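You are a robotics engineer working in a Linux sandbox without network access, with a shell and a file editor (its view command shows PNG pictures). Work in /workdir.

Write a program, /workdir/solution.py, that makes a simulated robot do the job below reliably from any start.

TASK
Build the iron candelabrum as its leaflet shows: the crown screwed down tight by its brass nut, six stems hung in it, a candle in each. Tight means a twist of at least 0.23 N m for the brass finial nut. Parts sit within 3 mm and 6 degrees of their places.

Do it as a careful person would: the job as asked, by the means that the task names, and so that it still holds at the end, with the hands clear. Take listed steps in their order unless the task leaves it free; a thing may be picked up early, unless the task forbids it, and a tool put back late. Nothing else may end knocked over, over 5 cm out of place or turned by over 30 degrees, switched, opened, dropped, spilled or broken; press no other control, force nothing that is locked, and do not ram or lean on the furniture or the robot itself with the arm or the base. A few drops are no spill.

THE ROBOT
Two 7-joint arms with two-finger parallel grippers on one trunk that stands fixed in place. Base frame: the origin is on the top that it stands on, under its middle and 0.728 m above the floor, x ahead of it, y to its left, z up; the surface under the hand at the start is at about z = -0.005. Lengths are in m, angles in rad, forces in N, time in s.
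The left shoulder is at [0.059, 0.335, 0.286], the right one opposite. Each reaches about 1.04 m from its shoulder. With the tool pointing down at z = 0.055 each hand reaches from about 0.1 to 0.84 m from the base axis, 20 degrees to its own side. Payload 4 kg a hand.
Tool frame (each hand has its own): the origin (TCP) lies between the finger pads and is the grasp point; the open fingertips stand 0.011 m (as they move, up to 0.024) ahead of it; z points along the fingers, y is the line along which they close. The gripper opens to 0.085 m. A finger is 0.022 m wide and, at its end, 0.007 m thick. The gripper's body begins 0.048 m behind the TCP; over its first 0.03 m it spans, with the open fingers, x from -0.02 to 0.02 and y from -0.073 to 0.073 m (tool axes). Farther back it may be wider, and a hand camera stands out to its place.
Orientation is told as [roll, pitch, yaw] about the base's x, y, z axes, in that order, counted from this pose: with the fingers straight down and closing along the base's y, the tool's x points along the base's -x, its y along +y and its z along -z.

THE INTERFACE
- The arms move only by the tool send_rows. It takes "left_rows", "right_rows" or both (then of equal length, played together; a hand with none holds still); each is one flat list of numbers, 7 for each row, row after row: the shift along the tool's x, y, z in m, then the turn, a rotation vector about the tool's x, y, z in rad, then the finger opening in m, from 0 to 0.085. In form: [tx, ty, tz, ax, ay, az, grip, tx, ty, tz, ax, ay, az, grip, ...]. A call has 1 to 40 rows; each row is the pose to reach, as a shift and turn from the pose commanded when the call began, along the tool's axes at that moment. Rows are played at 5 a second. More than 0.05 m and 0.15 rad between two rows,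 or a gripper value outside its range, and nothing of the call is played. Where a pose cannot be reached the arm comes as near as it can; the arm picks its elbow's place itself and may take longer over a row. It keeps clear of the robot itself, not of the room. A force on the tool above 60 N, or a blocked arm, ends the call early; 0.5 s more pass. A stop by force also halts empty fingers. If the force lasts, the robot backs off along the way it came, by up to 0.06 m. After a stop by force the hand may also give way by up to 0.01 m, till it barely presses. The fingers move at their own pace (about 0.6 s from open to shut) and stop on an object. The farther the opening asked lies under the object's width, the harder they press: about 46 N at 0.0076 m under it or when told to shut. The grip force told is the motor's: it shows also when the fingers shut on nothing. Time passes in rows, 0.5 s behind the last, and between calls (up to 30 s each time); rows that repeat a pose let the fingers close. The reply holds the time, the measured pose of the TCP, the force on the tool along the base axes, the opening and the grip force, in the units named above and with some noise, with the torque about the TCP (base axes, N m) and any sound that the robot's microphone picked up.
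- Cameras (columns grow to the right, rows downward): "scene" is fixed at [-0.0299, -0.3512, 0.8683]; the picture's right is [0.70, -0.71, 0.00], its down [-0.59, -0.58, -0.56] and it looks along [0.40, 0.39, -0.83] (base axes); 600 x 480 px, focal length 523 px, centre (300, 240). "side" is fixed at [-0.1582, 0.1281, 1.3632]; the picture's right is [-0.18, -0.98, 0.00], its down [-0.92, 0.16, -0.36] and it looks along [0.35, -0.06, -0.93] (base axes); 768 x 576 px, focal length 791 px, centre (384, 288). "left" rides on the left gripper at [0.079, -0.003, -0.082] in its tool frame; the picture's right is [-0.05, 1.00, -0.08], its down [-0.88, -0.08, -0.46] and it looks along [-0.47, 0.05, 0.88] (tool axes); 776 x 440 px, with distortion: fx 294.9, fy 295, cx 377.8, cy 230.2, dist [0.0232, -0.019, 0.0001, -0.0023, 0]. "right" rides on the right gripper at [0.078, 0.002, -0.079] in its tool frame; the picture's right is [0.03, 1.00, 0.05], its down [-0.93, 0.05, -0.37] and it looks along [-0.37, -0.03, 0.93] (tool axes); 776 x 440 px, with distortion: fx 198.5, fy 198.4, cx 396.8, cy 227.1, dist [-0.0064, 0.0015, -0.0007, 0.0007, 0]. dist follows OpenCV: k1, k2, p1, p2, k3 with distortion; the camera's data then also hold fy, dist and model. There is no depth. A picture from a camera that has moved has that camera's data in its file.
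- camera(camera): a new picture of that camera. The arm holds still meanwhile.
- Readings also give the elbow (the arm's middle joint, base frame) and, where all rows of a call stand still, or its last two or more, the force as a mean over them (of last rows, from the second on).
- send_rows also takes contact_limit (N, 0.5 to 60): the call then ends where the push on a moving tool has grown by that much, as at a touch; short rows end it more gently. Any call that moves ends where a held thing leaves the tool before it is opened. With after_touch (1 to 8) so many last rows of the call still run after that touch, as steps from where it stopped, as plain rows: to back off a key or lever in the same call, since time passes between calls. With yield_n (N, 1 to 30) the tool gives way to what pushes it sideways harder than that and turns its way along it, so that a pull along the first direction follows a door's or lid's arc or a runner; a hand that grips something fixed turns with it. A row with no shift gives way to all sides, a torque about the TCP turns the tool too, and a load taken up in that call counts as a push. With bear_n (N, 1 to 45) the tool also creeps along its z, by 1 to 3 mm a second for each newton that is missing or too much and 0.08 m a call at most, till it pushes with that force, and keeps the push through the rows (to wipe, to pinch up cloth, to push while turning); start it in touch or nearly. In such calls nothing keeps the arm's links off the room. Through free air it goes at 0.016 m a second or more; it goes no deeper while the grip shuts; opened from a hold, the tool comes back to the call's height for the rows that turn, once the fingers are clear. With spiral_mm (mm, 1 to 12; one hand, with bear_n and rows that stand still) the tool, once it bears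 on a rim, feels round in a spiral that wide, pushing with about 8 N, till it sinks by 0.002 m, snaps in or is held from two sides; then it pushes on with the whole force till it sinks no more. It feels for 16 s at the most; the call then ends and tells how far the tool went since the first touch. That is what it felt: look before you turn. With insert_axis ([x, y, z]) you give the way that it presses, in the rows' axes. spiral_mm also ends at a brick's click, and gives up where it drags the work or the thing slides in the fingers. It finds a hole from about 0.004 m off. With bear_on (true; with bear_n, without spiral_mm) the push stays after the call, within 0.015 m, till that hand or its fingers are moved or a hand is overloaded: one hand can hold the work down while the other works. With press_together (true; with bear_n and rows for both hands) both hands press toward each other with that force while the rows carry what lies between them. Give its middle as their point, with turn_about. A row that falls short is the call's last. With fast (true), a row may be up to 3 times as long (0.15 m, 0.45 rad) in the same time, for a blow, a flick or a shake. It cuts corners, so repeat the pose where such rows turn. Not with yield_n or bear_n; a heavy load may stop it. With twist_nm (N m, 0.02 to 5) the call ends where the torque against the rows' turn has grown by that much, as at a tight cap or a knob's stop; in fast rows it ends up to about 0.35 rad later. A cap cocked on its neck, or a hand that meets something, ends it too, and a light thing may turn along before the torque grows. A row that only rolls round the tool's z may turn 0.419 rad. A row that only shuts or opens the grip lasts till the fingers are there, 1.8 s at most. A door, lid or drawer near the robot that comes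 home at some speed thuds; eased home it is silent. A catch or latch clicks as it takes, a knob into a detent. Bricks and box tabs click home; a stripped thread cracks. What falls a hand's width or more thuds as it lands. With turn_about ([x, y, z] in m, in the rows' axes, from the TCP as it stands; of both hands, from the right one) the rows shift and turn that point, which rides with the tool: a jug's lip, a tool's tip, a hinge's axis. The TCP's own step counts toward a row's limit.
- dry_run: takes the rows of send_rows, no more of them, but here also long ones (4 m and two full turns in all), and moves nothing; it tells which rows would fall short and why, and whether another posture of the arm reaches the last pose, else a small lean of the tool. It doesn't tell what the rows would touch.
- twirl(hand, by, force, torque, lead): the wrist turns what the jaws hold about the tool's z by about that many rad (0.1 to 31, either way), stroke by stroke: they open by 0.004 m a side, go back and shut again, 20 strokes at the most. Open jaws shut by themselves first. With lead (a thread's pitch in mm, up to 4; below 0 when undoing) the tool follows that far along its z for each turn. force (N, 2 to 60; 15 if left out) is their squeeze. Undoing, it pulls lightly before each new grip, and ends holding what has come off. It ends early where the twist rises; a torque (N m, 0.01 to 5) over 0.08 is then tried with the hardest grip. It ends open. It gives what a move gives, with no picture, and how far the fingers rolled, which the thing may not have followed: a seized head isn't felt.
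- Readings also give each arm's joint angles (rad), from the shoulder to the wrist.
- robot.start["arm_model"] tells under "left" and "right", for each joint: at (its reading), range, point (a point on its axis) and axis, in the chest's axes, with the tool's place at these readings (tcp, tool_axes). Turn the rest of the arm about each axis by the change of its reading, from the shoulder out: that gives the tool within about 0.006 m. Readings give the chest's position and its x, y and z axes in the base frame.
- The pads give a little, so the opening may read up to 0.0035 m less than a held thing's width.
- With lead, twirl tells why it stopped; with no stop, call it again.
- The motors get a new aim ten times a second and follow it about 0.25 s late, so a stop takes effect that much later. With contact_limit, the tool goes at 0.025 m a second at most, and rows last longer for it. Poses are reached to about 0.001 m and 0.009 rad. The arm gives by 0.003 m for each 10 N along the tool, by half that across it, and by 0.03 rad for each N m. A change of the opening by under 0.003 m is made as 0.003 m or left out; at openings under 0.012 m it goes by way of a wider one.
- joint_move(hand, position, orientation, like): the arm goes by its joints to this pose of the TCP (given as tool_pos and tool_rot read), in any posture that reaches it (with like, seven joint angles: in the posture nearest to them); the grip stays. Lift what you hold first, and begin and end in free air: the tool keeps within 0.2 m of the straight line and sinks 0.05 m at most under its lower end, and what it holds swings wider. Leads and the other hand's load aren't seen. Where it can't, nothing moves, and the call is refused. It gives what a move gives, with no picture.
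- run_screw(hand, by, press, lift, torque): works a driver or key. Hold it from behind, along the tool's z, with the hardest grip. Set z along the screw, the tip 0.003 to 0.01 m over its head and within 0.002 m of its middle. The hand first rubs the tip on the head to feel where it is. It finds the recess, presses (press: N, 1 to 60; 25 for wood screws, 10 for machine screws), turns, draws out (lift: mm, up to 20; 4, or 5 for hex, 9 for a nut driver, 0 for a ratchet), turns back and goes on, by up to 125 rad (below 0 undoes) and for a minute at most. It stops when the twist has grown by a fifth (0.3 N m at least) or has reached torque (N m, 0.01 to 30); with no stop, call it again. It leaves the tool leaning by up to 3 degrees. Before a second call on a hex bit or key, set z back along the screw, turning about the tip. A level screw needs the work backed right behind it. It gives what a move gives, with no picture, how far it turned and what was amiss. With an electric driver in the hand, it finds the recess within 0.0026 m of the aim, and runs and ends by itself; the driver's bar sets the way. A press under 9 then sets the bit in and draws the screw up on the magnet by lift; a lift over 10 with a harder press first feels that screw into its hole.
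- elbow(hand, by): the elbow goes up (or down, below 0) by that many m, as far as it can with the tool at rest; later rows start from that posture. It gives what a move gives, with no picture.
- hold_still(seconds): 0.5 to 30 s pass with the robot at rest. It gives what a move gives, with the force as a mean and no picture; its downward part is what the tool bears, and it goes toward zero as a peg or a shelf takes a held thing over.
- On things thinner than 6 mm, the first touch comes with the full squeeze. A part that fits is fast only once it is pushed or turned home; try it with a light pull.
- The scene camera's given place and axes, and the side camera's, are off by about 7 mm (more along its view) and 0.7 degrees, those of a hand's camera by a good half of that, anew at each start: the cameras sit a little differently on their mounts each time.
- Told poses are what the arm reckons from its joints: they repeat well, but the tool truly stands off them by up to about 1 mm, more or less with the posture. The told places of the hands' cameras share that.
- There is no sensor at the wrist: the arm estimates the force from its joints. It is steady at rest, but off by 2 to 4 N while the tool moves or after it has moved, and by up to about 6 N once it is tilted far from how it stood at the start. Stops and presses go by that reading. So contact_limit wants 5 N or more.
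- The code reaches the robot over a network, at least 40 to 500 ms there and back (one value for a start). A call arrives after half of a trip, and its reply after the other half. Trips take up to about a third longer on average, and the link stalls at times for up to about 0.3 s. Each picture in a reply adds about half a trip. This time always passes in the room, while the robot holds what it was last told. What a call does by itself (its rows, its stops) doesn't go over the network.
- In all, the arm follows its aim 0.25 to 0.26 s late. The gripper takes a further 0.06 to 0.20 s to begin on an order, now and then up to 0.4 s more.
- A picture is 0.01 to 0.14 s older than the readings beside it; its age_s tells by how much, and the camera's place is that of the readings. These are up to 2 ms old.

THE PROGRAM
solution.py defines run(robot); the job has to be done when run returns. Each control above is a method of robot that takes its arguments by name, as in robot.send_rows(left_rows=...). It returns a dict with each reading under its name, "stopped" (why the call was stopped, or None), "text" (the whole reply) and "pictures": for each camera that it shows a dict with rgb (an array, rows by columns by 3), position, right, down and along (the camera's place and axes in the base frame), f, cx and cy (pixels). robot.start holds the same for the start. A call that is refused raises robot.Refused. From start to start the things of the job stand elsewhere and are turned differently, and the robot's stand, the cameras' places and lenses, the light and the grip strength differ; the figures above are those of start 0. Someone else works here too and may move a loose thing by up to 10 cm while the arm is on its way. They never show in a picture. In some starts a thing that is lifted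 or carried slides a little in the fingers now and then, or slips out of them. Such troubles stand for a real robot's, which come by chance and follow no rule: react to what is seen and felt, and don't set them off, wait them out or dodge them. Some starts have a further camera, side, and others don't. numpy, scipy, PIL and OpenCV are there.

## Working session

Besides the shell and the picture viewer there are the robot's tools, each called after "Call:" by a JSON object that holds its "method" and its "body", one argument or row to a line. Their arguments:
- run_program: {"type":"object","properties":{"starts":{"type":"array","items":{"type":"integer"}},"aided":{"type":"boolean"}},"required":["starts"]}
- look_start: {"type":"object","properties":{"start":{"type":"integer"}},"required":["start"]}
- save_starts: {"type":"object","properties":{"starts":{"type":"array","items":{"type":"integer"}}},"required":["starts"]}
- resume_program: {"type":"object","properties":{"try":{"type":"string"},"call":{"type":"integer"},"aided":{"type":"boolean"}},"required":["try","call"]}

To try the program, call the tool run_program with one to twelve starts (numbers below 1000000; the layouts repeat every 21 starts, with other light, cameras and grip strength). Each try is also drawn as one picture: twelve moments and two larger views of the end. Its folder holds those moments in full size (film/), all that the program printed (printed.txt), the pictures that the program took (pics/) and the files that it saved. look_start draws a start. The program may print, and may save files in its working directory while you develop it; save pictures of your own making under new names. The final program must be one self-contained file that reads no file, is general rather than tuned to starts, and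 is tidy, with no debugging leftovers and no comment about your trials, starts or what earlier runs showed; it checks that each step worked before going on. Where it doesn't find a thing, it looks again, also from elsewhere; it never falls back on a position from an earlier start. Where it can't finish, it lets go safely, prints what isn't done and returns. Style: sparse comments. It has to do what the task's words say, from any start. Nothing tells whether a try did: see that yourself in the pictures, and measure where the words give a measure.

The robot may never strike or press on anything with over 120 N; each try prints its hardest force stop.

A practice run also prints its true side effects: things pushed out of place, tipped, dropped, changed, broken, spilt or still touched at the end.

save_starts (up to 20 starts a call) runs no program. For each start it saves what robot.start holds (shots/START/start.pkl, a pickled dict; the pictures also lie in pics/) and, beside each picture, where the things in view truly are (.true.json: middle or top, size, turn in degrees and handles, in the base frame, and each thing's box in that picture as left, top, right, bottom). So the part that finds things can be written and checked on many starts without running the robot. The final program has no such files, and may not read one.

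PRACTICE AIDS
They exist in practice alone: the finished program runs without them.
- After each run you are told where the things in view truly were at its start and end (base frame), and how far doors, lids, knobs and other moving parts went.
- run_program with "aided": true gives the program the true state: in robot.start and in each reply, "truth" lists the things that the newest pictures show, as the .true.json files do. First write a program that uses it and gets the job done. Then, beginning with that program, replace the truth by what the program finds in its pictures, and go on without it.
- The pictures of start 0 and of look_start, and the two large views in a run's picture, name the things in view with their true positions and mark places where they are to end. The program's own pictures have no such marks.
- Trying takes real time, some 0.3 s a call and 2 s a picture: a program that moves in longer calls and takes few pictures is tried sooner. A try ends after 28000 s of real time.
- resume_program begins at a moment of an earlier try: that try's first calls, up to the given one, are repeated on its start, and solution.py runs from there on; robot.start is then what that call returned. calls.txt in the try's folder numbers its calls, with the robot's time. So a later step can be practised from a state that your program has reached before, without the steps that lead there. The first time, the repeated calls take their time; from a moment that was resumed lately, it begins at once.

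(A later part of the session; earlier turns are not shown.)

```bash
cd /workdir && cat src/00_base.py src/10_kin.py src/15_hand.py src/20_view.py
```

```text
"""Builds the iron candelabrum: crown, brass nut, six stems, six candles."""
import itertools
from dataclasses import dataclass, field

import cv2
import numpy as np
from scipy import ndimage, optimize, sparse, spatial
from scipy.spatial.transform import Rotation

EX, EY, EZ = np.eye(3)
TOOL_DOWN = np.diag([-1.0, 1.0, -1.0])
WIDE = 0.085


# ---------------------------------------------------------------- geometry

def norm(v):
    return np.linalg.norm(v, axis=-1)


def unit(v):
    v = np.asarray(v, float)
    return v / np.maximum(norm(v), 1e-12)[..., None]


def rot(vector):
    return cv2.Rodrigues(np.asarray(vector, float))[0]


def rotvec(R):
    return Rotation.from_matrix(R).as_rotvec()


def pose(R=np.eye(3), p=(0, 0, 0)):
    T = np.eye(4)
    T[:3, :3], T[:3, 3] = R, p
    return T


def inverse(T):
    return pose(T[:3, :3].T, -T[:3, :3].T @ T[:3, 3])


def carry(T, points):
    return np.asarray(points) @ T[:3, :3].T + T[:3, 3]


def shifted(T, by):
    return pose(T[:3, :3], T[:3, 3] + by)


def turned(T, vector, about):
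    R = rot(vector)
    return pose(R @ T[:3, :3], about + R @ (T[:3, 3] - about))


def between(A, B, share):
    turn = rotvec(A[:3, :3].T @ B[:3, :3])
    return pose(A[:3, :3] @ rot(turn * share), A[:3, 3] + share * (B[:3, 3] - A[:3, 3]))


def apart(A, B):
    return norm(A[:3, 3] - B[:3, 3]), norm(rotvec(A[:3, :3].T @ B[:3, :3]))


def heading(angle):
    return np.stack([np.cos(angle), np.sin(angle), np.zeros_like(angle)], -1)


def wrap(angle):
    return (angle + np.pi) % (2 * np.pi) - np.pi


def angle_of(a, b):
    return float(np.arccos(np.clip(unit(a) @ unit(b), -1, 1)))


def swing(a, b):
    """Rotation vector of the shortest turn that takes direction a to b."""
    normal = np.cross(a, b)
    if norm(normal) < 1e-9:
        normal = np.cross(a, EX if abs(a[0]) < 0.9 else EY)
    return unit(normal) * angle_of(a, b)


def along_axis(axis, p):
    return pose(rot(swing(EZ, unit(axis))), p)


def tool_down(p, yaw):
    return pose(rot(EZ * yaw) @ TOOL_DOWN, p)


def from_readings(position, angles):
    return pose(Rotation.from_euler('xyz', angles).as_matrix() @ TOOL_DOWN, position)


def as_angles(T):
    R = T[:3, :3] @ TOOL_DOWN
    return [float(np.arctan2(R[2, 1], R[2, 2])), float(-np.arcsin(np.clip(R[2, 0], -1, 1))),
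            float(np.arctan2(R[1, 0], R[0, 0]))]


# ---------------------------------------------------------------- arm kinematics

def turns_about(axis, angles):
    K = np.cross(np.eye(3), axis)
    angles = np.asarray(angles)[..., None, None]
    return np.eye(3) + np.sin(angles) * K + (1 - np.cos(angles)) * (K @ K)


class Chain:
    """One arm, from the model that the robot tells."""

    def __init__(self, model, chest):
        self.axes, self.points = [], []
        back = chest.copy()
        for axis, point, at in zip(unit(model['axis']), np.array(model['point']), model['at']):
            self.axes.append(back[:3, :3] @ axis)
            self.points.append(carry(back, point))
            back = back @ turned(np.eye(4), -at * axis, point)
        self.home = back @ pose(np.array(model['tool_axes']).T, model['tcp'])
        self.low, self.high = np.array(model['range']).T
        self.signs = np.sign(np.sum(self.axes, axis=1))
        self.shoulder = np.array([*self.points[0][:2], self.points[1][2]])
        self.upper, self.fore, self.hand = np.diff([p[2] for p in self.points[1::2]] + [self.home[2, 3]])

    def forward(self, q):
        """Tool poses, joint places and joint axes for an array of postures."""
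        q = np.asarray(q)
        R, p = np.broadcast_to(np.eye(3), q.shape[:-1] + (3, 3)), np.zeros(q.shape[:-1] + (3,))
        places, axes = [], []
        for j, (axis, point) in enumerate(zip(self.axes, self.points)):
            places.append(R @ point + p)
            axes.append(R @ axis)
            R = R @ turns_about(axis, q[..., j])
            p = places[-1] - R @ point
        T = np.zeros(q.shape[:-1] + (4, 4))
        T[..., :3, :3], T[..., :3, 3], T[..., 3, 3] = R, p, 1
        return T @ self.home, np.stack(places, -2), np.stack(axes, -2)

    def margin(self, q):
        return np.minimum(q - self.low, self.high - q)

    def postures(self, T, swivels=(0, -0.4, 0.4, -0.8, 0.8)):
        """Rough postures that put the tool at T, with the elbow swung by these angles from its top."""
        reach = T[:3, 3] - self.hand * T[:3, 2] - self.shoulder
        span = norm(reach)
        bend = (span ** 2 - self.upper ** 2 - self.fore ** 2) / (2 * self.upper * self.fore)
        if abs(bend) >= 1:
            return np.zeros((0, 7))
        q4, out = np.arccos(bend), reach / span
        top = unit(EZ - out[2] * out)
        swivels = np.asarray(swivels, float)[:, None]
        side = np.cos(swivels) * top + np.sin(swivels) * np.cross(out, top)
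        lift = np.arctan2(self.fore * np.sin(q4), self.upper + self.fore * bend)
        z, y = np.cos(lift) * out + np.sin(lift) * side, np.cross(side, out)
        upper = np.stack([np.cross(y, z), y, z], -1)
        wrist = np.swapaxes(upper @ rot(EY * q4), 1, 2) @ T[:3, :3] @ self.home[:3, :3].T

        def zyz(R, s):
            return np.stack([np.arctan2(s * R[:, 1, 2], s * R[:, 0, 2]), s * np.arccos(np.clip(R[:, 2, 2], -1, 1)),
                             np.arctan2(s * R[:, 2, 1], -s * R[:, 2, 0])], -1)

        q = self.signs * np.vstack([np.hstack([zyz(upper, a), np.full((len(z), 1), q4), zyz(wrist, b)])
                                    for a in (1, -1) for b in (1, -1)])
        return q[self.margin(q).min(axis=1) > 0]

    def solve(self, T, q):
        """The posture next to q that puts the tool at T, or None."""
        for _ in range(12):
            now, places, axes = self.forward(q)
            error = np.r_[T[:3, 3] - now[:3, 3], 0.3 * cv2.Rodrigues(T[:3, :3] @ now[:3, :3].T)[0].ravel()]
            if norm(error) < 3e-4:
                return q
            J = np.hstack([np.cross(axes, now[:3, 3] - places), 0.3 * axes]).T
            step = J.T @ np.linalg.solve(J @ J.T + 1e-5 * np.eye(6), error)
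            q = q + step * min(1, 0.4 / abs(step).max())
        return None


# ---------------------------------------------------------------- shape of the hand

def fingertip(opening):
    """How far the fingertips stand ahead of the TCP."""
    return np.sqrt(0.0575 ** 2 - (opening / 2 - 0.0057) ** 2) - 0.033


def finger_blocks(opening):
    """The links of both fingers, each as the eight corners of a block in the tool frame."""
    w, tip = opening / 2, fingertip(opening)
    drive = 0.8 * (1 - opening / WIDE) - 0.13
    ky, kz = 0.0306 + 0.0318 * np.cos(drive), -0.0835 + 0.0318 * np.sin(drive)
    outlines = [
        (0.011, [(w, tip), (w + 0.0075, tip), (w, tip - 0.038), (w + 0.0075, tip - 0.038)]),
        (0.008, [(w + 0.006, tip - 0.005), (w + 0.009, tip - 0.005), (w + 0.006, tip - 0.036), (w + 0.017, tip - 0.036)]),
        (0.014, [(w + 0.002, tip - 0.037), (w + 0.018, tip - 0.035), (w + 0.002, tip - 0.052), (w + 0.032, tip - 0.048)]),
        (0.0198, [(w + 0.001, tip - 0.038), (w + 0.014, tip - 0.041), (0.006, -0.074), (0.022, -0.081)]),
        (0.0198, [(w + 0.018, tip - 0.046), (w + 0.032, tip - 0.045), (ky - 0.008, kz), (ky + 0.008, kz)])]
    return [np.array([(sx * x, sy * y, z) for sx in (-1, 1) for y, z in corners])
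            for x, corners in outlines for sy in (-1, 1)]


def block(low, high):
    return np.array([(x, y, z) for x in (low[0], high[0]) for z in (low[2], high[2]) for y in (low[1], high[1])])


def skin(corners, step):
    """Points on the faces of an eight-cornered block."""
    c = corners.reshape(2, 2, 2, 3)
    weights = []
    for k in range(3):
        t = np.linspace(0, 1, int(np.ceil(norm(np.diff(c, axis=k)).max() / step)) + 1)
        weights.append(np.stack([1 - t, t], 1))
    grid = np.einsum('ia,jb,kc,abcd->ijkd', *weights, c)
    outer = np.ones(grid.shape[:3], bool)
    outer[1:-1, 1:-1, 1:-1] = False
    return grid[outer]


PALM = block((-0.03, -0.04, -0.095), (0.03, 0.04, -0.064))


# ---------------------------------------------------------------- pictures

class Mount:
    """How a camera truly sits, as a correction of its told pose."""

    def __init__(self):
        self.fix = np.zeros(6)


class View:
    """A picture with its camera. For a hand's camera, tool and opening tell how the hand stood."""

    def __init__(self, picture, mount, tool=None, opening=WIDE):
        self.rgb = np.ascontiguousarray(picture['rgb'], np.uint8)
        self.size = self.rgb.shape[1::-1]
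        u, _, vt = np.linalg.svd(np.array([picture[k] for k in ('right', 'down', 'along')], float).T)
        self.told = pose(u @ vt, picture['position'])
        self.f = np.array([picture['f'], picture.get('fy', picture['f'])], float)
        self.centre = np.array([picture['cx'], picture['cy']], float) - 0.5
        self.dist = np.array(picture.get('dist', np.zeros(5)), float)
        self.mount, self.tool, self.opening = mount, tool, opening
        self.own_fix = np.zeros(6)
        self.covers = []
        self.refresh()

    def refresh(self):
        fix = self.mount.fix + self.own_fix
        self.T = self.told @ pose(rot(fix[3:]), fix[:3])
        self.eye = self.T[:3, 3]
        self._open = self._tones = None

    def project(self, points):
        """Pixels of the points, far outside the picture for those that the lens cannot see."""
        local = (np.asarray(points) - self.eye) @ self.T[:3, :3]
        depth = np.maximum(local[..., 2], 1e-4)
        x, y = local[..., 0] / depth, local[..., 1] / depth
        k1, k2, p1, p2, k3 = self.dist
        widest = 1.08 * norm((np.abs(self.centre - np.divide(self.size, 2)) + np.divide(self.size, 2)) / self.f) ** 2
        r2 = x * x + y * y
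        near = r2 < widest
        r2 = np.minimum(r2, widest)
        gain = 1 + r2 * (k1 + r2 * (k2 + r2 * k3)) + 2 * (p1 * y + p2 * x) * near
        return np.clip(np.stack([x * gain + p2 * r2, y * gain + p1 * r2], -1) * self.f + self.centre, -9000, 9000)

    def local_rays(self, pixels):
        K = np.array([[self.f[0], 0, self.centre[0]], [0, self.f[1], self.centre[1]], [0, 0, 1]])
        flat = cv2.undistortPointsIter(np.asarray(pixels, float).reshape(-1, 1, 2), K, self.dist, None, None,
                                       (cv2.TERM_CRITERIA_COUNT, 25, 0)).reshape(-1, 2)
        return unit(np.c_[flat, np.ones(len(flat))])

    def rays(self, pixels):
        return self.local_rays(pixels) @ self.T[:3, :3].T

    @property
    def open(self):
        """Mask of the pixels that the robot does not cover."""
        if self._open is None:
            mask = np.ones(self.size[::-1], np.uint8)
            own = [] if self.tool is None else [carry(self.tool, b) for b in finger_blocks(self.opening) + [PALM]]
            for points in own + self.covers:
                points = points[(points - self.eye) @ self.T[:3, 2] > 0.005]
                if len(points) > 2:
                    cv2.fillConvexPoly(mask, cv2.convexHull(self.project(points).astype(np.int32)), 0)
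            self._open = cv2.erode(mask, np.ones((5, 5), np.uint8), borderValue=0)
        return self._open

    @property
    def tones(self):
        """The picture in logarithms, so that an edge counts the same in light and in shade."""
        if self._tones is None:
            self._tones = cv2.GaussianBlur(self.rgb.astype(np.float32), (0, 0), 0.7)
        return self._tones

    def sees(self, pixels):
        return sample(self.open, pixels, cv2.INTER_NEAREST) > 0


def sample(image, pixels, method=cv2.INTER_LINEAR):
    flat = pixels.reshape(-1, 2).astype(np.float32)
    count = len(flat)
    flat = np.pad(flat, ((0, 512 - count % 512), (0, 0))).reshape(-1, 512, 2)
    values = cv2.remap(image, flat, None, method).reshape(-1, *image.shape[2:])[:count]
    return values.reshape(pixels.shape[:-1] + image.shape[2:])


def meet(a, u, b, v):
    """Distances along the rays a + s u and b + t v to where they pass closest."""
    uv, gap = np.sum(u * v, -1), b - a
    ug, vg = np.sum(u * gap, -1), np.sum(v * gap, -1)
    det = np.maximum(1 - uv ** 2, 1e-9)
    return (ug - uv * vg) / det, (uv * ug - vg) / det
```

```bash
cd /workdir && cat src/30_shape.py src/35_parts.py src/40_fit.py dev/exp_base.py
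```

```text
# ---------------------------------------------------------------- shapes of the parts

class Lathe:
    """A solid of revolution; its profile runs from the bottom outward, up and inward, as (radius, height) in mm."""

    def __init__(self, profile, at=(0, 0, 0)):
        self.profile, self.at = np.array(profile, float) / 1000, np.array(at, float)
        self.a, self.b = self.profile[:-1], self.profile[1:]
        self.run = unit(self.b - self.a)
        self.out = np.c_[self.run[:, 1], -self.run[:, 0]]
        low, high = self.profile[:, 1].min(), self.profile[:, 1].max()
        self.middle = self.at + EZ * (low + high) / 2
        self.bound = norm(self.profile - (0, (low + high) / 2)).max()
        self._stations = {}

    def stations(self, step):
        if step not in self._stations:
            ring = [(i, 2 * np.pi * (k + 0.37) / n) for i, (r, _) in enumerate(self.a) if r > 0
                    for n in [int(2 * np.pi * r / step) + 1] for k in range(n)]
            line = [(i, (k + 0.5) / n) for i, length in enumerate(norm(self.b - self.a)) if abs(self.out[i, 0]) > 0.05
                    for n in [round(length / step)] for k in range(n)]
            (i, angle), (j, share) = np.reshape(ring, (-1, 2)).T, np.reshape(line, (-1, 2)).T
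            i, j, radial = i.astype(int), j.astype(int), heading(angle)
            points, before, after = (radial * v[:, :1] + EZ * v[:, 1:] for v in (self.a[i], self.out[i - 1], self.out[i]))
            convex = np.sum(self.run[i - 1] * self.out[i], 1) > 0
            self._stations[step] = (points, np.cross(EZ, radial), before, after, convex, j,
                                    self.a[j] + share[:, None] * (self.b - self.a)[j])
        return self._stations[step]

    def edges(self, eye, step):
        """Points, tangents and outward directions (zero on a crease) of the edges seen from eye."""
        eye = eye - self.at
        points, tangents, before, after, convex, j, spot = self.stations(step)
        front = [np.sum(n * (eye - points), 1) > 0 for n in (before, after)]
        rim = (front[0] != front[1]) & convex
        keep = rim | (front[0] & front[1] & (np.sum(before * after, 1) < 0.8))
        out = self.out[j]
        cosine = (spot[:, 0] - out[:, 1] * (eye[2] - spot[:, 1]) / out[:, 0]) / max(np.hypot(eye[0], eye[1]), 1e-6)
        on = np.tile(np.flatnonzero((abs(cosine) < 1) & (out[:, 0] > 0)), 2)
        radial = heading(np.arctan2(eye[1], eye[0]) + np.arccos(cosine[on]) * np.repeat([-1, 1], len(on) // 2))
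        flank = [radial * v[:, :1] + EZ * v[:, 1:] for v in (spot[on], self.run[j[on]], out[on])]
        return (np.vstack([points[keep], flank[0]]) + self.at, np.vstack([tangents[keep], flank[1]]),
                np.vstack([(unit(before + after) * rim[:, None])[keep], flank[2]]))

    def hides(self, points, eye):
        hidden = np.zeros(len(points), bool)
        d, p = unit(eye - points), points - self.middle
        near = np.sum(p * p, 1) - np.minimum(np.sum(p * d, 1), 0) ** 2 < (self.bound + 1e-4) ** 2
        if not near.any():
            return hidden
        (px, py, pz), (dx, dy, dz) = (points[near] - self.at).T[:, :, None], d[near].T[:, :, None]
        nr, nz = self.out.T
        level, slope = np.sum(self.out * self.a, 1) - nz * pz, -nz * dz
        a = nr ** 2 * (dx * dx + dy * dy) - slope ** 2 + 1e-12
        b = nr ** 2 * (px * dx + py * dy) - level * slope
        gap = b * b - a * (nr ** 2 * (px * px + py * py) - level ** 2)
        t = (-b + np.sqrt(np.maximum(gap, 0)) * np.array([-1, 1])[:, None, None]) / a
        r, z = np.hypot(px + t * dx, py + t * dy) - self.a[:, 0], pz + t * dz - self.a[:, 1]
        along = r * self.run[:, 0] + z * self.run[:, 1]
        hidden[near] = ((t > 0.001) & (abs(r * nr + z * nz) < 1e-6) & (along > 0)
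                        & (along < norm(self.b - self.a))).any(axis=(0, 2))
        return hidden

    def surface(self, step):
        rings = np.vstack([np.linspace(a, b, int(norm(b - a) / step) + 1, endpoint=False) for a, b in zip(self.a, self.b)])
        return self.at + np.vstack([r * heading(np.linspace(0, 2 * np.pi, int(2 * np.pi * r / step) + 1, endpoint=False))
                                    + z * EZ for r, z in rings])


class Bar:
    """A box between two corners (mm), turned about z."""

    def __init__(self, low, high, yaw=0.0):
        self.low, self.high, self.R = np.array(low) / 1000, np.array(high) / 1000, rot(EZ * yaw)
        self._stations = {}

    def edges(self, eye, step):
        if step not in self._stations:
            rows, half, axes = [], (self.high - self.low) / 2, np.eye(3)
            for k, s, t in itertools.product(range(3), (-1, 1), (-1, 1)):
                m, n, count = s * axes[k - 1], t * axes[k - 2], round(2 * half[k] / step)
                rows += [(self.low + half * (1 + m + n + axes[k] * ((2 * i + 1) / count - 1)), axes[k], m, n)
                         for i in range(count)]
            self._stations[step] = np.moveaxis(np.reshape(rows, (-1, 4, 3)) @ self.R.T, 1, 0)
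        points, tangents, before, after = self._stations[step]
        front = [np.sum(n * (eye - points), 1) > 0 for n in (before, after)]
        keep = front[0] | front[1]
        return points[keep], tangents[keep], (unit(before + after) * (front[0] != front[1])[:, None])[keep]

    def hides(self, points, eye):
        p, d = points @ self.R, unit(eye - points) @ self.R + 1e-12
        a, b = (self.low - p) / d, (self.high - p) / d
        return np.maximum(np.minimum(a, b).max(axis=1), 0) + 0.0005 < np.maximum(a, b).min(axis=1)

    def surface(self, step):
        return skin(block(self.low, self.high), step) @ self.R.T


class Shape:
    def __init__(self, name, solids, step):
        self.name, self.solids, self.step = name, solids, step
        self.points = np.vstack([s.surface(0.004) for s in solids])

    def hides(self, points, eye):
        return np.any([s.hides(points, eye) for s in self.solids], axis=0)

    def edges(self, eye, step):
        points, tangents, outward = (np.vstack(v) for v in zip(*(s.edges(eye, step) for s in self.solids)))
        keep = ~self.hides(points, eye)
        return points[keep], tangents[keep], outward[keep]


@dataclass(eq=False)
class Thing:
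    shape: Shape
    T: np.ndarray
    size: float
    match: float = 0.0

    @property
    def axis(self):
        return self.T[:3, 2]

    def at(self, height):
        return self.T[:3, 3] + self.axis * height * self.size

    def moved(self, T):
        return Thing(self.shape, T, self.size, self.match)

    def local(self, points):
        return (points - self.T[:3, 3]) @ self.T[:3, :3] / self.size

    def points(self):
        return carry(self.T, self.shape.points * self.size)

    def hides(self, points, eye):
        return self.shape.hides(self.local(points), self.local(eye))

    def edges(self, view, others=(), thin=1):
        """Its edges in a view: places, unit normals in the picture (outward on the outline), outline flags."""
        points, tangents, outward = self.shape.edges(self.local(view.eye), self.shape.step * thin)
        points, R = carry(self.T, points * self.size), self.T[:3, :3]
        keep = np.ones(len(points), bool)
        for other in others:
            keep &= ~other.hides(points, view.eye)
        points, tangents, outward = points[keep], tangents[keep] @ R.T, outward[keep] @ R.T
        here, on, off = view.project(np.stack([points, points + 1e-4 * tangents, points + 1e-4 * outward]))
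        normals = unit(on - here)[:, ::-1] * (1, -1)
        normals[np.sum(normals * (off - here), 1) < 0] *= -1
        return points, normals, outward.any(axis=1)


def arc(radius, height, start, end, count):
    return [(radius * np.cos(a), height + radius * np.sin(a)) for a in np.radians(np.linspace(start, end, count))]


def tube(inner, outer, height, at=(0, 0, 0)):
    return Lathe([(inner, 0), (outer, 0), (outer, height), (inner, height), (inner, 0)], at)


# Nominal measures of the kit; one size factor, found in the pictures, scales them all.
COLLAR_TOP, STUD_TOP = 0.1204, 0.1458
HUB_TOP, EYE_TOP, RING_TOP, RING_RADIUS = 0.0113, 0.0154, 0.0268, 0.0740
NUT_TOP = 0.045
STEM_SEAT, CUP_FLOOR, CUP_TOP = 0.0776, 0.0897, 0.111
CANDLE_TOP, CANDLE_PITCH = 0.0915, 0.0483
RACK_TOP, STRIP_TOP, STRIP_FLOOR = 0.092, 0.0233, 0.0057
EYES = 0.1111 * heading(np.arange(6) * np.pi / 3)
RACK_HOLES = np.array([(0.0696 * i, 0.0348 * j, RACK_TOP) for i in (-1, 0, 1) for j in (-1, 1)])
STRIP_HOLES = np.array([(CANDLE_PITCH * (i - 2.5), 0, STRIP_FLOOR) for i in range(6)])

FOOT = Shape('foot', [Lathe([(0, 0), (72.2, 0), (72.2, 10), (19.5, 24.5), (8.95, 36.4), *arc(14.5, 72.8, -51, 51, 6),
                             (8.95, 111.4), (17.3, 116.5), (17.3, 120.4), (3.7, 120.4), (3.7, 145.8), (0, 145.8)])], 0.003)
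CROWN = Shape('crown', [tube(72.3, 76.5, 26.8), tube(4.26, 17.35, 11.3)] + [tube(6.37, 10.03, 15.4, at) for at in EYES]
              + [Bar((17, -2.25, 0), (101.5, 2.25, 6.4), k * np.pi / 3) for k in range(6)], 0.005)
NUT = Shape('nut', [Lathe([(0, 0), (11.4, 0), (11.4, 3.5), (15.4, 3.5), (15.4, 17.2), (5.6, 21.8), (8.9, 28.2),
                           (8.9, 31.2), (1, 45), (0, 45)])], 0.002)
STEM = Shape('stem', [Lathe([(0, 0), *arc(4.9, 4.9, -60, 50, 4), (5.75, 60.2), (5.75, 77.6), (9.9, 77.6), (9.9, 82.3),
                             (25.9, 87.7), (25.9, 89.9), (12.65, 89.7), (12.65, 111), (10.03, 111), (10.03, 89.7),
                             (0, 89.7)])], 0.0025)
CANDLE = Shape('candle', [Lathe([(0, 0), (9.65, 0), (9.65, 83), (1.2, 91.5), (0, 91.5)])], 0.002)
RACK = Shape('rack', [Bar((-106.2, -59.8, 79), (106.2, 59.8, 92)), Bar((-106.2, -59.8, 0), (-93.1, 59.8, 79.6)),
                      Bar((93.1, -59.8, 0), (106.2, 59.8, 79.6))], 0.008)
STRIP = Shape('strip', [Bar((-144.9, -21.2, 0), (144.9, 21.2, 23.3))], 0.008)


# ---------------------------------------------------------------- fitting a shape to pictures

SCATTER = np.random.default_rng(0).normal(size=(900, 7)) * np.linspace(0, 1, 900)[:, None] ** 0.25


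def slack(shift, lift=None, lean=0.0, spin=0.0, size=0.0):
    """How far a thing may be from a guess: three shifts, three turns and its size."""
    return np.array([shift, shift, shift if lift is None else lift, lean, lean, spin, size])


class Evidence:
    """The edge strength across each expected edge of a thing, and how a change of pose moves these edges."""
    BINS = 20

    def __init__(self, thing, views, others, pivot, frame, spread, thin=1):
        self.rows = []
        for number, view in enumerate(views):
            if not view.sees(view.project(thing.points()[::len(thing.shape.points) // 12])).any():
                continue
            points, normals, outline = thing.edges(view, others, thin)
            pixels = view.project(points + np.vstack([np.zeros(3), 1e-4 * np.eye(3)])[:, None])
            seen = view.sees(pixels[0])
            if seen.sum() < 6:
                continue
            points, normals, outline, pixels = points[seen], normals[seen], outline[seen], pixels[:, seen]
            gain = np.sum((pixels[1:] - pixels[0]) * normals, -1).T / 1e-4
            J = np.c_[gain @ frame, np.cross(points - pivot, gain) @ frame, np.sum(gain * (points - thing.T[:3, 3]), 1)]
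            pitch = np.clip(2.5 * norm(J * spread) / self.BINS, 0.35, 1.6)
            across = (pitch[:, None] * np.arange(-self.BINS - 1, self.BINS + 2))[..., None] * normals[:, None]
            lanes = np.array([-1.2, 0, 1.2])[:, None, None, None] * (normals[:, None, ::-1] * (1, -1))
            spots = pixels[0][:, None] + across
            tones = sample(view.tones, spots + lanes)
            middle = tones.mean(axis=0)
            slope = (middle[:, 2:] - middle[:, :-2]) / (2 * pitch[:, None, None]).astype(np.float32)
            power = np.mean(slope ** 2, -1) * view.sees(spots[:, 1:-1])
            askew = np.mean((tones[2] - tones[0])[:, 1:-1] ** 2, -1) / 2.4 ** 2
            strength = power / (power + 6 * askew + (0.025 * middle[:, 1:-1].mean(axis=-1) + 1.0) ** 2)
            self.rows.append((J, pitch, np.sqrt(power), strength, slope.mean(axis=-1), outline, np.full(len(J), number)))
        if self.rows:
            self.J, self.pitch, steep, strength, self.rise, self.outline, self.view = map(np.concatenate, zip(*self.rows))
            before, here, after = steep[:, :-2], steep[:, 1:-1], steep[:, 2:]
            self.peaks = strength[:, 1:-1] * ((here >= before) & (here > after))
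            self.peaks *= np.minimum(1, 2 * here / (ndimage.maximum_filter1d(here, 15, axis=1) + 1e-6))
            self.offsets = self.pitch[:, None] * (np.arange(1 - self.BINS, self.BINS)
                                                  + np.clip(0.5 * (after - before) / (2 * here - before - after + 1e-6), -0.5, 0.5))

    def scores(self, changes, blur):
        soft = ndimage.grey_dilation(self.peaks, structure=-(np.arange(-4, 5)[None] / (2.0 * blur)) ** 2, mode='constant')
        soft[:, [0, -1]] = soft.mean(axis=1, keepdims=True)
        bins = (changes @ (self.J / self.pitch[:, None]).T + self.BINS - 0.5).clip(0, 2 * self.BINS - 2).astype(int)
        return soft[np.arange(len(soft)), bins].mean(axis=1)

    def nearest(self, change, width):
        miss = self.offsets - (self.J @ change)[:, None]
        weight = self.peaks * np.exp(-0.5 * (miss / width) ** 2)
        best = np.arange(len(miss)), weight.argmax(axis=1)
        return self.offsets[best], weight[best]


def fit(guess, views, free, others=(), frame=np.eye(3), pivot=None, searches=2, thin=1):
    """The thing as the views show it near a guess; its match tells what share of its edges were found."""
    pivot = guess.points().mean(axis=0) if pivot is None else pivot
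    others = [o for o in others if o is not guess and norm(o.T[:3, 3] - pivot) < 0.25]
    total = np.zeros(7)

    def changed():
        return Thing(guess.shape, shifted(turned(guess.T, frame @ total[3:6], pivot), frame @ total[:3]),
                     guess.size * (1 + total[6]))

    for stage in range(searches + 2):
        searching = stage < searches
        spread = free * 0.4 ** stage * searching
        seen = Evidence(changed(), views, others, pivot + frame @ total[:3], frame, spread, thin * (2 if searching else 1))
        if not seen.rows:
            return Thing(guess.shape, guess.T, guess.size)
        change = np.zeros(7)
        if searching:
            for share, blur in ((1, 1.8), (0.45, 1.2), (0.2, 0.9)):
                trials = change + SCATTER * spread * share
                doubt = 0.004 * np.sum(((total + trials) / (free + 1e-9)) ** 2, 1)
                change = trials[np.argmax(seen.scores(trials, blur) - doubt)]
        else:
            for width in (1.3, 1.0, 0.8, 0.7):
                offsets, weight = seen.nearest(change, width)
                A = seen.J * free
                change = free * np.linalg.solve((A.T * weight) @ A + 2 * np.eye(7),
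                                                (A.T * weight) @ offsets - 2 * total / (free + 1e-9))
        total += change
    thing = changed()
    weight, worth = seen.nearest(change, 0.9)[1], np.where(seen.outline, 1, 0.3)
    thing.match = float(weight @ worth / (worth.sum() + 12 / thin))
    return thing


def fit_held(guess, views, tool, others=(), loose=1.0):
    """Between the flat pads a thing can slide and swing, but hardly move across them."""
    free = np.array([0.003 * loose, 0.0004, 0.003 * loose, 0.012, 0.06 * loose, 0.012, 0])
    return fit(guess, views, free, others, tool[:3, :3], carry(tool, EZ * 0.012))


class XArm:
    def __init__(s,robot,name):
        s.robot=robot;s.name=name;st=robot.start
        s.chain=Chain(st['arm_model'][name],pose(np.array(st['chest axes']).T,st['chest position'])) if 'arm_model' in st else None
        s.take(st);s.T=s.M.copy();s.g=min(0.085,st[name+'_gripper_width'])
    def take(s,r):
        s.r=r;s.M=from_readings(r[s.name+'_tool_pos'],r[s.name+'_tool_rot']);s.q=np.array(r[s.name+'_joint angles']);s.F=np.array(r[s.name+'_ft_force'])
    def log(s,tag):
        r=s.r
        extra=[l.replace("the force on the tool changed by as much as was asked; the commanded pose now lies on the row's line, as far along as the tool got",'TOUCH') for l in r['text'].split('\n') if not l.startswith(('t:','left_','right_','chest','left joints','right joints'))]
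        print(tag,s.name,'t',r['t'],'cmd',s.T[:3,3].round(4),'err',((s.M[:3,3]-s.T[:3,3])*1000).round(1),'F',r[s.name+'_ft_force'],r[s.name+'_moment'],'w',r[s.name+'_gripper_width'],r[s.name+'_grasp_force'],extra or '')
    def move(s,T=None,g=None,v=0.04,w=0.13,hold=0,**kw):
        T=s.T if T is None else T;g=s.g if g is None else g
        d,a=apart(s.T,T);n=max(1,int(np.ceil(max(d/v,a/w))))
        P=[between(s.T,T,k/n) for k in range(1,n+1)]+[T]*hold
        for i in range(0,len(P),40):
            rows=[]
            for Q in P[i:i+40]:
                D=inverse(s.T)@Q;rows+=list(D[:3,3])+list(rotvec(D[:3,:3]))+[g]
            s.take(s.robot.send_rows(**{s.name+'_rows':[float(x) for x in rows]},**kw))
            s.T,s.g=Q,g
            s.log('move')
            if s.r['stopped'] or apart(s.T,s.M)[0]>0.004 or 'bear_n' in kw:
                s.T=s.M.copy();break
        return s.r
    def jump(s,T):
        Q=s.chain.postures(T)
        if not len(Q): print('no posture',T[:3,3]);return False
        cost=abs(Q-s.q).sum(1)+3*np.maximum(0,0.5-s.chain.margin(Q)).sum(1)-5*s.chain.forward(Q)[1][:,3,2]
        q=s.chain.solve(T,Q[np.argmin(cost)]);q0=s.q
        try: s.take(s.robot.joint_move(hand=s.name,position=T[:3,3].tolist(),orientation=as_angles(T),like=q.tolist()))
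        except s.robot.Refused as e: print('refused',e,q.round(2));return False
        s.T=T;s.log('jump');return True
    def look(s,target,dist,azim,elev,roll=0):
        d=-(np.cos(elev)*heading(azim)+np.sin(elev)*EZ)
        y=np.cross(EZ,-heading(azim))*(1 if roll==0 else -1)
        R=np.stack([np.cross(y,d),y,d],1)@rot(EY*0.2)
        return pose(R,np.array(target)-d*dist-R@np.array([0.08,0,-0.08]))
    def snap(s):
        return s.robot.camera(camera=s.name)
MOUNT={k:Mount() for k in ('left','right')}
MOUNT['left'].fix=np.array([-5.4,3.2,1.5,2.2,-1.4,2.1])/1000;MOUNT['right'].fix=np.array([-4.7,5.1,4.4,2.4,1.6,0.8])/1000
def see(A):
    r=A.snap();A.truth=r.get('truth',[]);return View(r['pictures'][A.name],MOUNT[A.name],A.M,A.r[A.name+'_gripper_width'])
def tell(tag,t,A=None):
    print('  ##',tag,(t.T[:3,3]*1000).round(1),'ax',t.axis.round(3),'m',round(t.match,2),[(x['centre'],x['yaw'],x['tilt']) for x in (A.truth if A else []) if x['name'].split()[-1] in (t.shape.name,'ring' if t.shape is CROWN else '') and norm(np.array(x['centre'])-t.points().mean(0))<.04]);return t
def held(A,t,tool0):
    g=t.moved(A.M@inverse(tool0)@t.T);f=fit_held(g,[see(A)],A.M);tell('held',f,A);print('     shift in tool',(A.M[:3,:3].T@(f.T[:3,3]-g.T[:3,3])*1000).round(2));return f
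def bring(A,t,p):
    return shifted(turned(A.M,swing(t.axis,EZ),t.T[:3,3]),p-t.T[:3,3])
def grip_pose(t,toward,tilt,floor,width,flip=1,past=0.007):
    "toward: unit direction across the axis on which the hand stands"
    a=t.axis;u=unit(toward-(toward@a)*a);z=-(np.cos(tilt)*a+np.sin(tilt)*u);y=np.cross(a,u)*flip
    C=t.T[:3,3]+a*(floor+0.011*np.sin(tilt))-u*past*np.sin(tilt)
    return pose(np.stack([np.cross(y,z),y,z],1),C-z*fingertip(width))
```

```bash
cd /workdir && tail -5 solution.py | cut -c1-150 && tail -8 runs/009_start0/calls.txt | cut -c1-200
```

```text
    R.move(bring(R,C,S.at(CUP_TOP+.03)),hold=1);C=held(R,C,M0);M0=R.M;S=tell('stem',fit(S,[see(R)],slack(.001,.0003,.01),[cr,C]),R)
    R.move(bring(R,C,S.at(CUP_TOP+.004)),v=.01,hold=1);C=held(R,C,M0);M0=R.M
    R.move(shifted(R.T,-EZ*.03),v=.002,contact_limit=6);C=held(R,C,M0);M0=R.M
    R.move(hold=8,bear_n=6);C=held(R,C,M0);M0=R.M;R.move(shifted(R.T,EZ*.004),v=.001,hold=3);C=held(R,C,M0);M0=R.M;tell("stem",S,R);R.move(hold=12,bea
    R.move(g=.035,hold=2);R.move(shifted(R.T,EZ*.06),v=.015,hold=1);tell('candle',fit(C,[see(R)],slack(.001,.003,.03),[S]),R);print(' '*4000)
103 300.2 s camera
104 302.4 s send_rows
105 302.6 s camera
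106 309.8 s send_rows
107 310.0 s camera
108 311.6 s send_rows
109 313.2 s send_rows
110 313.4 s camera
```

Call:
{"method": "resume_program", "body": {
  "try": "009_start0",
  "call": 70,
  "aided": true
}}

```text
start 0: the program ran to its end; ended at 408 s after 59 calls; force stops 0; side effects: cb candle3 was dropped, not set down; picture: runs/010_start0/film.png
truly, at the start (base frame, m): candelabrum foot middle [0.346, 0.125, 0.068], turned 40.0 degrees; iron crown ring middle [0.246, 0.43, 0.008], turned -88.0 degrees; iron candle stem middle [0.38, -0.032, 0.065], turned -84.0 degrees; thin dinner candle middle [0.247, -0.003, 0.046], turned -84.0 degrees; iron candle stem middle [0.387, -0.101, 0.065], turned -84.0 degrees; thin dinner candle middle [0.252, -0.051, 0.046], turned -84.0 degrees; iron candle stem middle [0.394, -0.17, 0.065], turned -84.0 degrees; thin dinner candle middle [0.257, -0.099, 0.046], turned -84.0 degrees; iron candle stem middle [0.449, -0.024, 0.065], turned -84.0 degrees; thin dinner candle middle [0.262, -0.147, 0.046], turned -84.0 degrees; iron candle stem middle [0.456, -0.094, 0.065], turned -84.0 degrees; thin dinner candle middle [0.267, -0.195, 0.046], turned -84.0 degrees; iron candle stem middle [0.553, -0.141, 0.012], turned 133.0 degrees; thin dinner candle middle [0.272, -0.243, 0.046], turned -84.0 degrees; brass finial nut middle [0.18, 0.217, 0.01], turned 121.0 degrees; candelabrum leaflet middle [0.538, 0.282, 0.118], turned -80.0 degrees
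truly, at the end (base frame, m): candelabrum foot middle [0.299, 0.181, 0.068], turned 39.0 degrees; iron crown ring middle [0.299, 0.181, 0.129], turned -9.0 degrees; iron candle stem middle [0.38, -0.032, 0.065], turned -84.0 degrees; thin dinner candle middle [0.247, -0.003, 0.046], turned -84.0 degrees; iron candle stem middle [0.387, -0.101, 0.065], turned -84.0 degrees; thin dinner candle middle [0.252, -0.051, 0.046], turned -84.0 degrees; iron candle stem middle [0.364, 0.077, 0.012], turned -155.0 degrees; thin dinner candle middle [0.257, -0.099, 0.046], turned -84.0 degrees; iron candle stem middle [0.449, -0.024, 0.065], turned -84.0 degrees; thin dinner candle middle [0.318, -0.002, 0.005], turned -64.0 degrees; iron candle stem middle [0.456, -0.094, 0.065], turned -84.0 degrees; thin dinner candle middle [0.267, -0.195, 0.046], turned -84.0 degrees; iron candle stem middle [0.553, -0.141, 0.012], turned 133.0 degrees; thin dinner candle middle [0.272, -0.243, 0.046], turned -84.0 degrees; brass finial nut middle [0.299, 0.181, 0.151], turned 43.0 degrees; candelabrum leaflet middle [0.538, 0.282, 0.118], turned -80.0 degrees
```

```bash
cd /workdir && cut -c1-420 runs/010_start0/printed.txt | grep -v '^\s*$'
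```

```text
True
/workdir/runs/010_start0 ['.link', 'solution.py', 'printed.txt'] True 2
  ## nut [345.9 124.5 131.6] ax [0. 0. 1.] m 0.68 [([0.346, 0.125, 0.153], 167.0, 0)]
## Tue Jan  5 10:29:48 2027 [(' foot', 40.0), (' ring', -8.0)] [ 1.103  0.677  0.159  1.368 -0.096  1.126 -1.384]
twirl right t 321.5 cmd [0.3461 0.1248 0.1589] err [0. 0. 0.] F [1.5, -1.2, -0.2] [0.22, 0.28, -0.03] w 0.0456 0.1 ['fingers rolled: 14.486', 'strokes: 6']
  ## nut [345.7 124.2 128.8] ax [0. 0. 1.] m 0.62 [([0.346, 0.125, 0.151], 57.0, 0)]
## Tue Jan  5 10:30:50 2027 [(' foot', 40.0), (' ring', -8.0)] [ 1.375  0.742  0.658  1.388 -0.445  1.185 -3.047]
move right t 323.6 cmd [0.3461 0.1248 0.1589] err [0.  0.1 0.2] F [0.0, -0.5, 0.4] [-0.29, -0.36, 0.02] w 0.0304 45.2 
move right t 325.1 cmd [0.3461 0.1248 0.1589] err [0.  0.1 0.1] F [2.9, -0.9, -0.4] [0.51, 0.82, -0.04] w 0.0304 45.1 
move right t 326.7 cmd [0.3461 0.1248 0.1589] err [0.  0.2 0.1] F [0.0, -2.4, 0.8] [0.12, -0.25, 0.0] w 0.0304 45.4 
move right t 328.4 cmd [0.3461 0.1248 0.1589] err [0.  0.1 0.1] F [-0.9, -1.0, -2.1] [0.16, -0.1, 0.04] w 0.0304 45.2 
move right t 330.1 cmd [0.3461 0.1248 0.1589] err [0.  0.2 0. ] F [-0.4, -1.6, -0.9] [0.55, 0.21, -0.02] w 0.0304 45.5 
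  ## nut [345.6 124.3 129. ] ax [0. 0. 1.] m 0.58 [([0.346, 0.125, 0.151], 52.0, 0)]
## Tue Jan  5 10:31:07 2027 [(' foot', 40.0), (' ring', -8.0)] [ 1.433  0.775  0.785  1.386 -0.538  1.225 -3.065]
move right t 335.2 cmd [0.3461 0.1248 0.1589] err [0.1 0.2 0. ] F [0.2, -1.1, -0.6] [-0.02, -0.35, -0.04] w 0.0304 45.1 
  ## nut [345.6 124.4 128.9] ax [0. 0. 1.] m 0.57 [([0.346, 0.125, 0.151], 41.0, 0)]
## Tue Jan  5 10:31:18 2027 [(' foot', 40.0), (' ring', -8.0)] [ 1.583  0.925  1.18   1.395 -0.834  1.388 -3.054]
move right t 337.1 cmd [0.3461 0.1248 0.1589] err [ 0.   0.3 -0.1] F [-1.6, -1.4, -0.6] [0.15, -0.12, 0.0] w 0.0456 0.0 
move right t 339.2 cmd [0.3461 0.1248 0.1589] err [0.  0.3 0. ] F [-2.0, -1.0, 0.2] [0.04, -0.38, -0.01] w 0.0304 45.6 
move right t 341.5 cmd [0.3461 0.1248 0.1709] err [ -0.5  -1.2 -11.6] F [-0.3, -1.2, -28.3] [0.22, 0.16, 0.01] w 0.0304 45.8 
move right t 344.7 cmd [0.2956 0.1836 0.1593] err [ 1.1  1.1 10.1] F [0.3, -1.6, -30.3] [0.41, 0.18, 0.07] w 0.0304 45.7 
move right t 347.1 cmd [0.2967 0.1847 0.1544] err [ 0.6 -0.3  6.6] F [0.6, -5.4, -22.0] [0.44, 0.2, 0.06] w 0.0304 45.9 
move right t 350.1 cmd [0.2973 0.1844 0.161 ] err [-0.8 -1.  -5.2] F [0.2, -1.3, -0.6] [0.11, -0.04, 0.06] w 0.0505 0.1 
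move right t 351.4 cmd [0.2965 0.1834 0.3058] err [ -0.4  -0.5 -74.5] F [1.4, -2.7, -1.0] [0.38, 0.24, -0.11] w 0.0505 0.1 ['right hand out of reach, approached as far as the arm can: row 3 (row 3: joint 6, 7 at its end (1 is at the shoulder); short by 0.038 m and 0.0 rad)']
jump right t 354.8 cmd [ 0.3935 -0.1704  0.2767] err [-0.3 -0.3  0.2] F [0.9, -0.9, -2.2] [0.1, 0.12, 0.12] w 0.0505 0.2 
move right t 356.2 cmd [ 0.3935 -0.1704  0.1567] err [-0.2 -0.3  0. ] F [1.0, -1.6, 0.5] [0.14, 0.23, -0.15] w 0.0505 0.1 
  ## stem [ 394.  -169.7    9.7] ax [-0.004 -0.003  1.   ] m 0.64 [([0.394, -0.17, 0.065], -84.0, 0)]
move right t 357.8 cmd [ 0.3935 -0.17    0.1268] err [ 0.1 -0.4 -0. ] F [-0.5, -0.4, -1.3] [-0.01, -0.06, 0.08] w 0.0505 0.0 
move right t 359.7 cmd [ 0.3935 -0.17    0.1268] err [-0.2 -0.4  0.2] F [0.4, -0.8, -2.0] [-0.13, 0.01, 0.02] w 0.0251 46.0 
move right t 362.1 cmd [ 0.3935 -0.17    0.2868] err [-0.5 -0.4  0.2] F [1.0, -1.4, -1.9] [0.14, 0.1, -0.05] w 0.0251 45.8 
  ## held [ 393.2 -169.7  169.8] ax [-0.002 -0.006  1.   ] m 0.63 [([0.394, -0.17, 0.225], -84.0, 0)]
     shift in tool [ 0.51 -0.59  0.15]
move right t 364.5 cmd [0.3376 0.0814 0.2782] err [  8.9 -41.1   0.8] F [1.0, -2.3, -3.4] [0.46, 0.06, -0.08] w 0.0251 45.9 ['right hand out of reach, approached as far as the arm can: row 6 (row 6: joint 6, 7 at its end (1 is at the shoulder); short by 0.006 m and 0.0 rad)']
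  ## held [347.3  40.4 161.6] ax [-0.001 -0.     1.   ] m 0.61 [([0.348, 0.04, 0.217], -84.0, 0)]
     shift in tool [-0.57 -0.31  0.23]
  ## crown [298.7 181.3 115.9] ax [0. 0. 1.] m 0.73 [([0.299, 0.181, 0.129], -9.0, 0)]
move right t 366.1 cmd [0.3377 0.0775 0.2517] err [  7.  -33.1  21.3] F [1.0, -1.9, -0.5] [0.42, 0.04, 0.04] w 0.0251 46.1 ['right hand out of reach, approached as far as the arm can: row 2 (row 2: joint 6, 7 at its end (1 is at the shoulder); short by 0.011 m and 0.0 rad)']
move right t 370.4 cmd [0.3447 0.0444 0.188 ] err [ 0.4  0.7 -0.3] F [0.0, -1.7, -1.0] [0.18, 0.02, -0.01] w 0.0251 45.3 
  ## held [345.7  45.4  70.1] ax [-0.002 -0.001  1.   ] m 0.61 [([0.346, 0.045, 0.126], -83.0, 0)]
     shift in tool [0.14 0.33 0.16]
move right t 372.1 cmd [0.3447 0.0444 0.188 ] err [0.4 0.7 0.1] F [0.0, -1.7, 0.3] [0.18, 0.02, -0.01] w 0.0403 0.0 ['heard: thud']
move right t 373.6 cmd [0.3447 0.0444 0.228 ] err [-0.2  0.9  0. ] F [-0.2, -0.4, -1.7] [0.06, -0.07, 0.01] w 0.0403 0.0 
  ## stem [346.8  45.   70. ] ax [-0.018 -0.017  1.   ] m 0.18 []
move right t 374.9 cmd [0.3447 0.0444 0.308 ] err [ -0.5  -1.2 -27.3] F [0.4, -1.2, -1.8] [0.11, 0.12, -0.01] w 0.0403 0.1 ['right hand out of reach, approached as far as the arm can: row 2 (row 2: joint 6, 7 at its end (1 is at the shoulder); short by 0.027 m and 0.0 rad)']
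move right t 376.8 cmd [ 0.2614 -0.1478  0.2574] err [0.6 0.7 0.2] F [0.7, -0.4, -1.4] [-0.01, 0.29, 0.17] w 0.0403 0.1 
move right t 378.5 cmd [ 0.2614 -0.1478  0.1274] err [ 0.4 -0.2 -0.2] F [0.8, -1.6, -1.0] [0.19, 0.03, 0.04] w 0.0403 0.0 
  ## candle [ 261.5 -147.1    1. ] ax [-0.    -0.001  1.   ] m 0.6 [([0.262, -0.147, 0.046], -84.0, 0)]
move right t 380.2 cmd [ 0.2615 -0.1473  0.0874] err [ 1.3  0.1 -0.1] F [-1.3, -0.9, 0.8] [0.02, -0.12, 0.01] w 0.0403 0.1 
move right t 382.1 cmd [ 0.2615 -0.1473  0.0874] err [ 1.3  0.1 -0.1] F [-1.4, -1.1, 0.9] [0.03, -0.14, 0.01] w 0.0192 17.2 
move right t 384.0 cmd [ 0.2615 -0.1473  0.1174] err [1.1 0.6 0.1] F [-0.4, -1.2, -1.8] [0.25, -0.06, 0.04] w 0.0192 17.1 
move right t 386.7 cmd [ 0.2615 -0.1473  0.2874] err [0.1 0.2 0.4] F [0.2, -0.5, -3.6] [0.09, 0.07, 0.04] w 0.0192 17.1 
  ## held [ 261.  -147.   203.4] ax [-0.015 -0.002  1.   ] m 0.53 [([0.261, -0.147, 0.246], -84.0, 0)]
     shift in tool [-0.81  0.02 -1.87]
move right t 388.8 cmd [0.3463 0.0426 0.2954] err [ -4.9 -11.3  -1.2] F [0.4, -1.6, -1.2] [0.06, 0.03, 0.06] w 0.0192 17.2 ['right hand out of reach, approached as far as the arm can: row 6 (row 6: joint 6, 7 at its end (1 is at the shoulder); short by 0.012 m and 0.0 rad)']
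  ## held [339.9  32.1 210.3] ax [-0.016 -0.008  1.   ] m 0.59 [([0.34, 0.032, 0.253], -84.0, 1)]
     shift in tool [-0.16  0.43 -0.54]
  ## stem [346.8  44.6  70. ] ax [-0.017 -0.017  1.   ] m 0.13 []
move right t 390.9 cmd [0.3477 0.0426 0.2688] err [ 0.2 -1.4 -0.3] F [0.7, -1.2, -0.2] [0.11, 0.16, 0.15] w 0.0192 15.9 
  ## held [345.8  40.7 185.1] ax [-0.013  0.006  1.   ] m 0.53 [([0.347, 0.041, 0.227], -84.0, 1)]
     shift in tool [-0.27 -0.54 -0.4 ]
move right t 394.9 cmd [0.3477 0.0426 0.2388] err [0.2 0.  0.4] F [1.1, -0.9, -0.5] [0.05, 0.11, 0.25] w 0.0192 17.2 
  ## held [345.4  41.9 155.4] ax [-0.005  0.007  1.   ] m 0.56 [([0.347, 0.042, 0.198], -84.0, 2)]
     shift in tool [ 0.15 -0.15  0.4 ]
move right t 397.6 cmd [0.3477 0.0426 0.2388] err [ -0.1   0.2 -21.9] F [-0.4, -2.7, -0.3] [0.38, -0.09, 0.09] w 0.0192 17.2 
  ## held [345.6  41.8 132.9] ax [-0.005  0.009  1.   ] m 0.59 [([0.346, 0.042, 0.176], -84.0, 1)]
     shift in tool [-0.36 -0.1   0.14]
move right t 400.2 cmd [0.3476 0.0428 0.2209] err [ 0.1 -0.4 -0.1] F [-0.2, -1.4, -2.4] [0.19, 0.02, 0.01] w 0.0192 16.6 
  ## held [345.1  41.6 136.5] ax [-0.003  0.006  1.   ] m 0.58 [([0.346, 0.042, 0.18], -84.0, 1)]
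     shift in tool [ 0.59 -0.02  0.35]
  ## stem [346.8  44.6  70. ] ax [-0.017 -0.017  1.   ] m 0.13 []
move right t 403.7 cmd [0.3476 0.0428 0.2209] err [ -1.4  -1.  -39.4] F [-0.5, -1.3, 0.1] [0.16, 0.01, 0.1] w 0.0192 17.1 
  ## held [343.6  41.2  97.8] ax [-0.005  0.005  1.   ] m 0.67 [([0.345, 0.041, 0.141], -84.0, 1)]
     shift in tool [ 0.03  0.19 -0.58]
move right t 405.5 cmd [0.3462 0.0418 0.1815] err [0.1 0.  0.2] F [-0.4, -1.2, 0.4] [0.16, 0.04, 0.1] w 0.0353 0.0 
move right t 407.2 cmd [0.3462 0.0418 0.2415] err [ 0.3  0.6 -0.1] F [0.2, -0.5, -1.3] [0.1, 0.09, -0.07] w 0.0353 0.1 
  ## candle [343.3  41.   97.3] ax [-0.005 -0.013  1.   ] m 0.14 []
```

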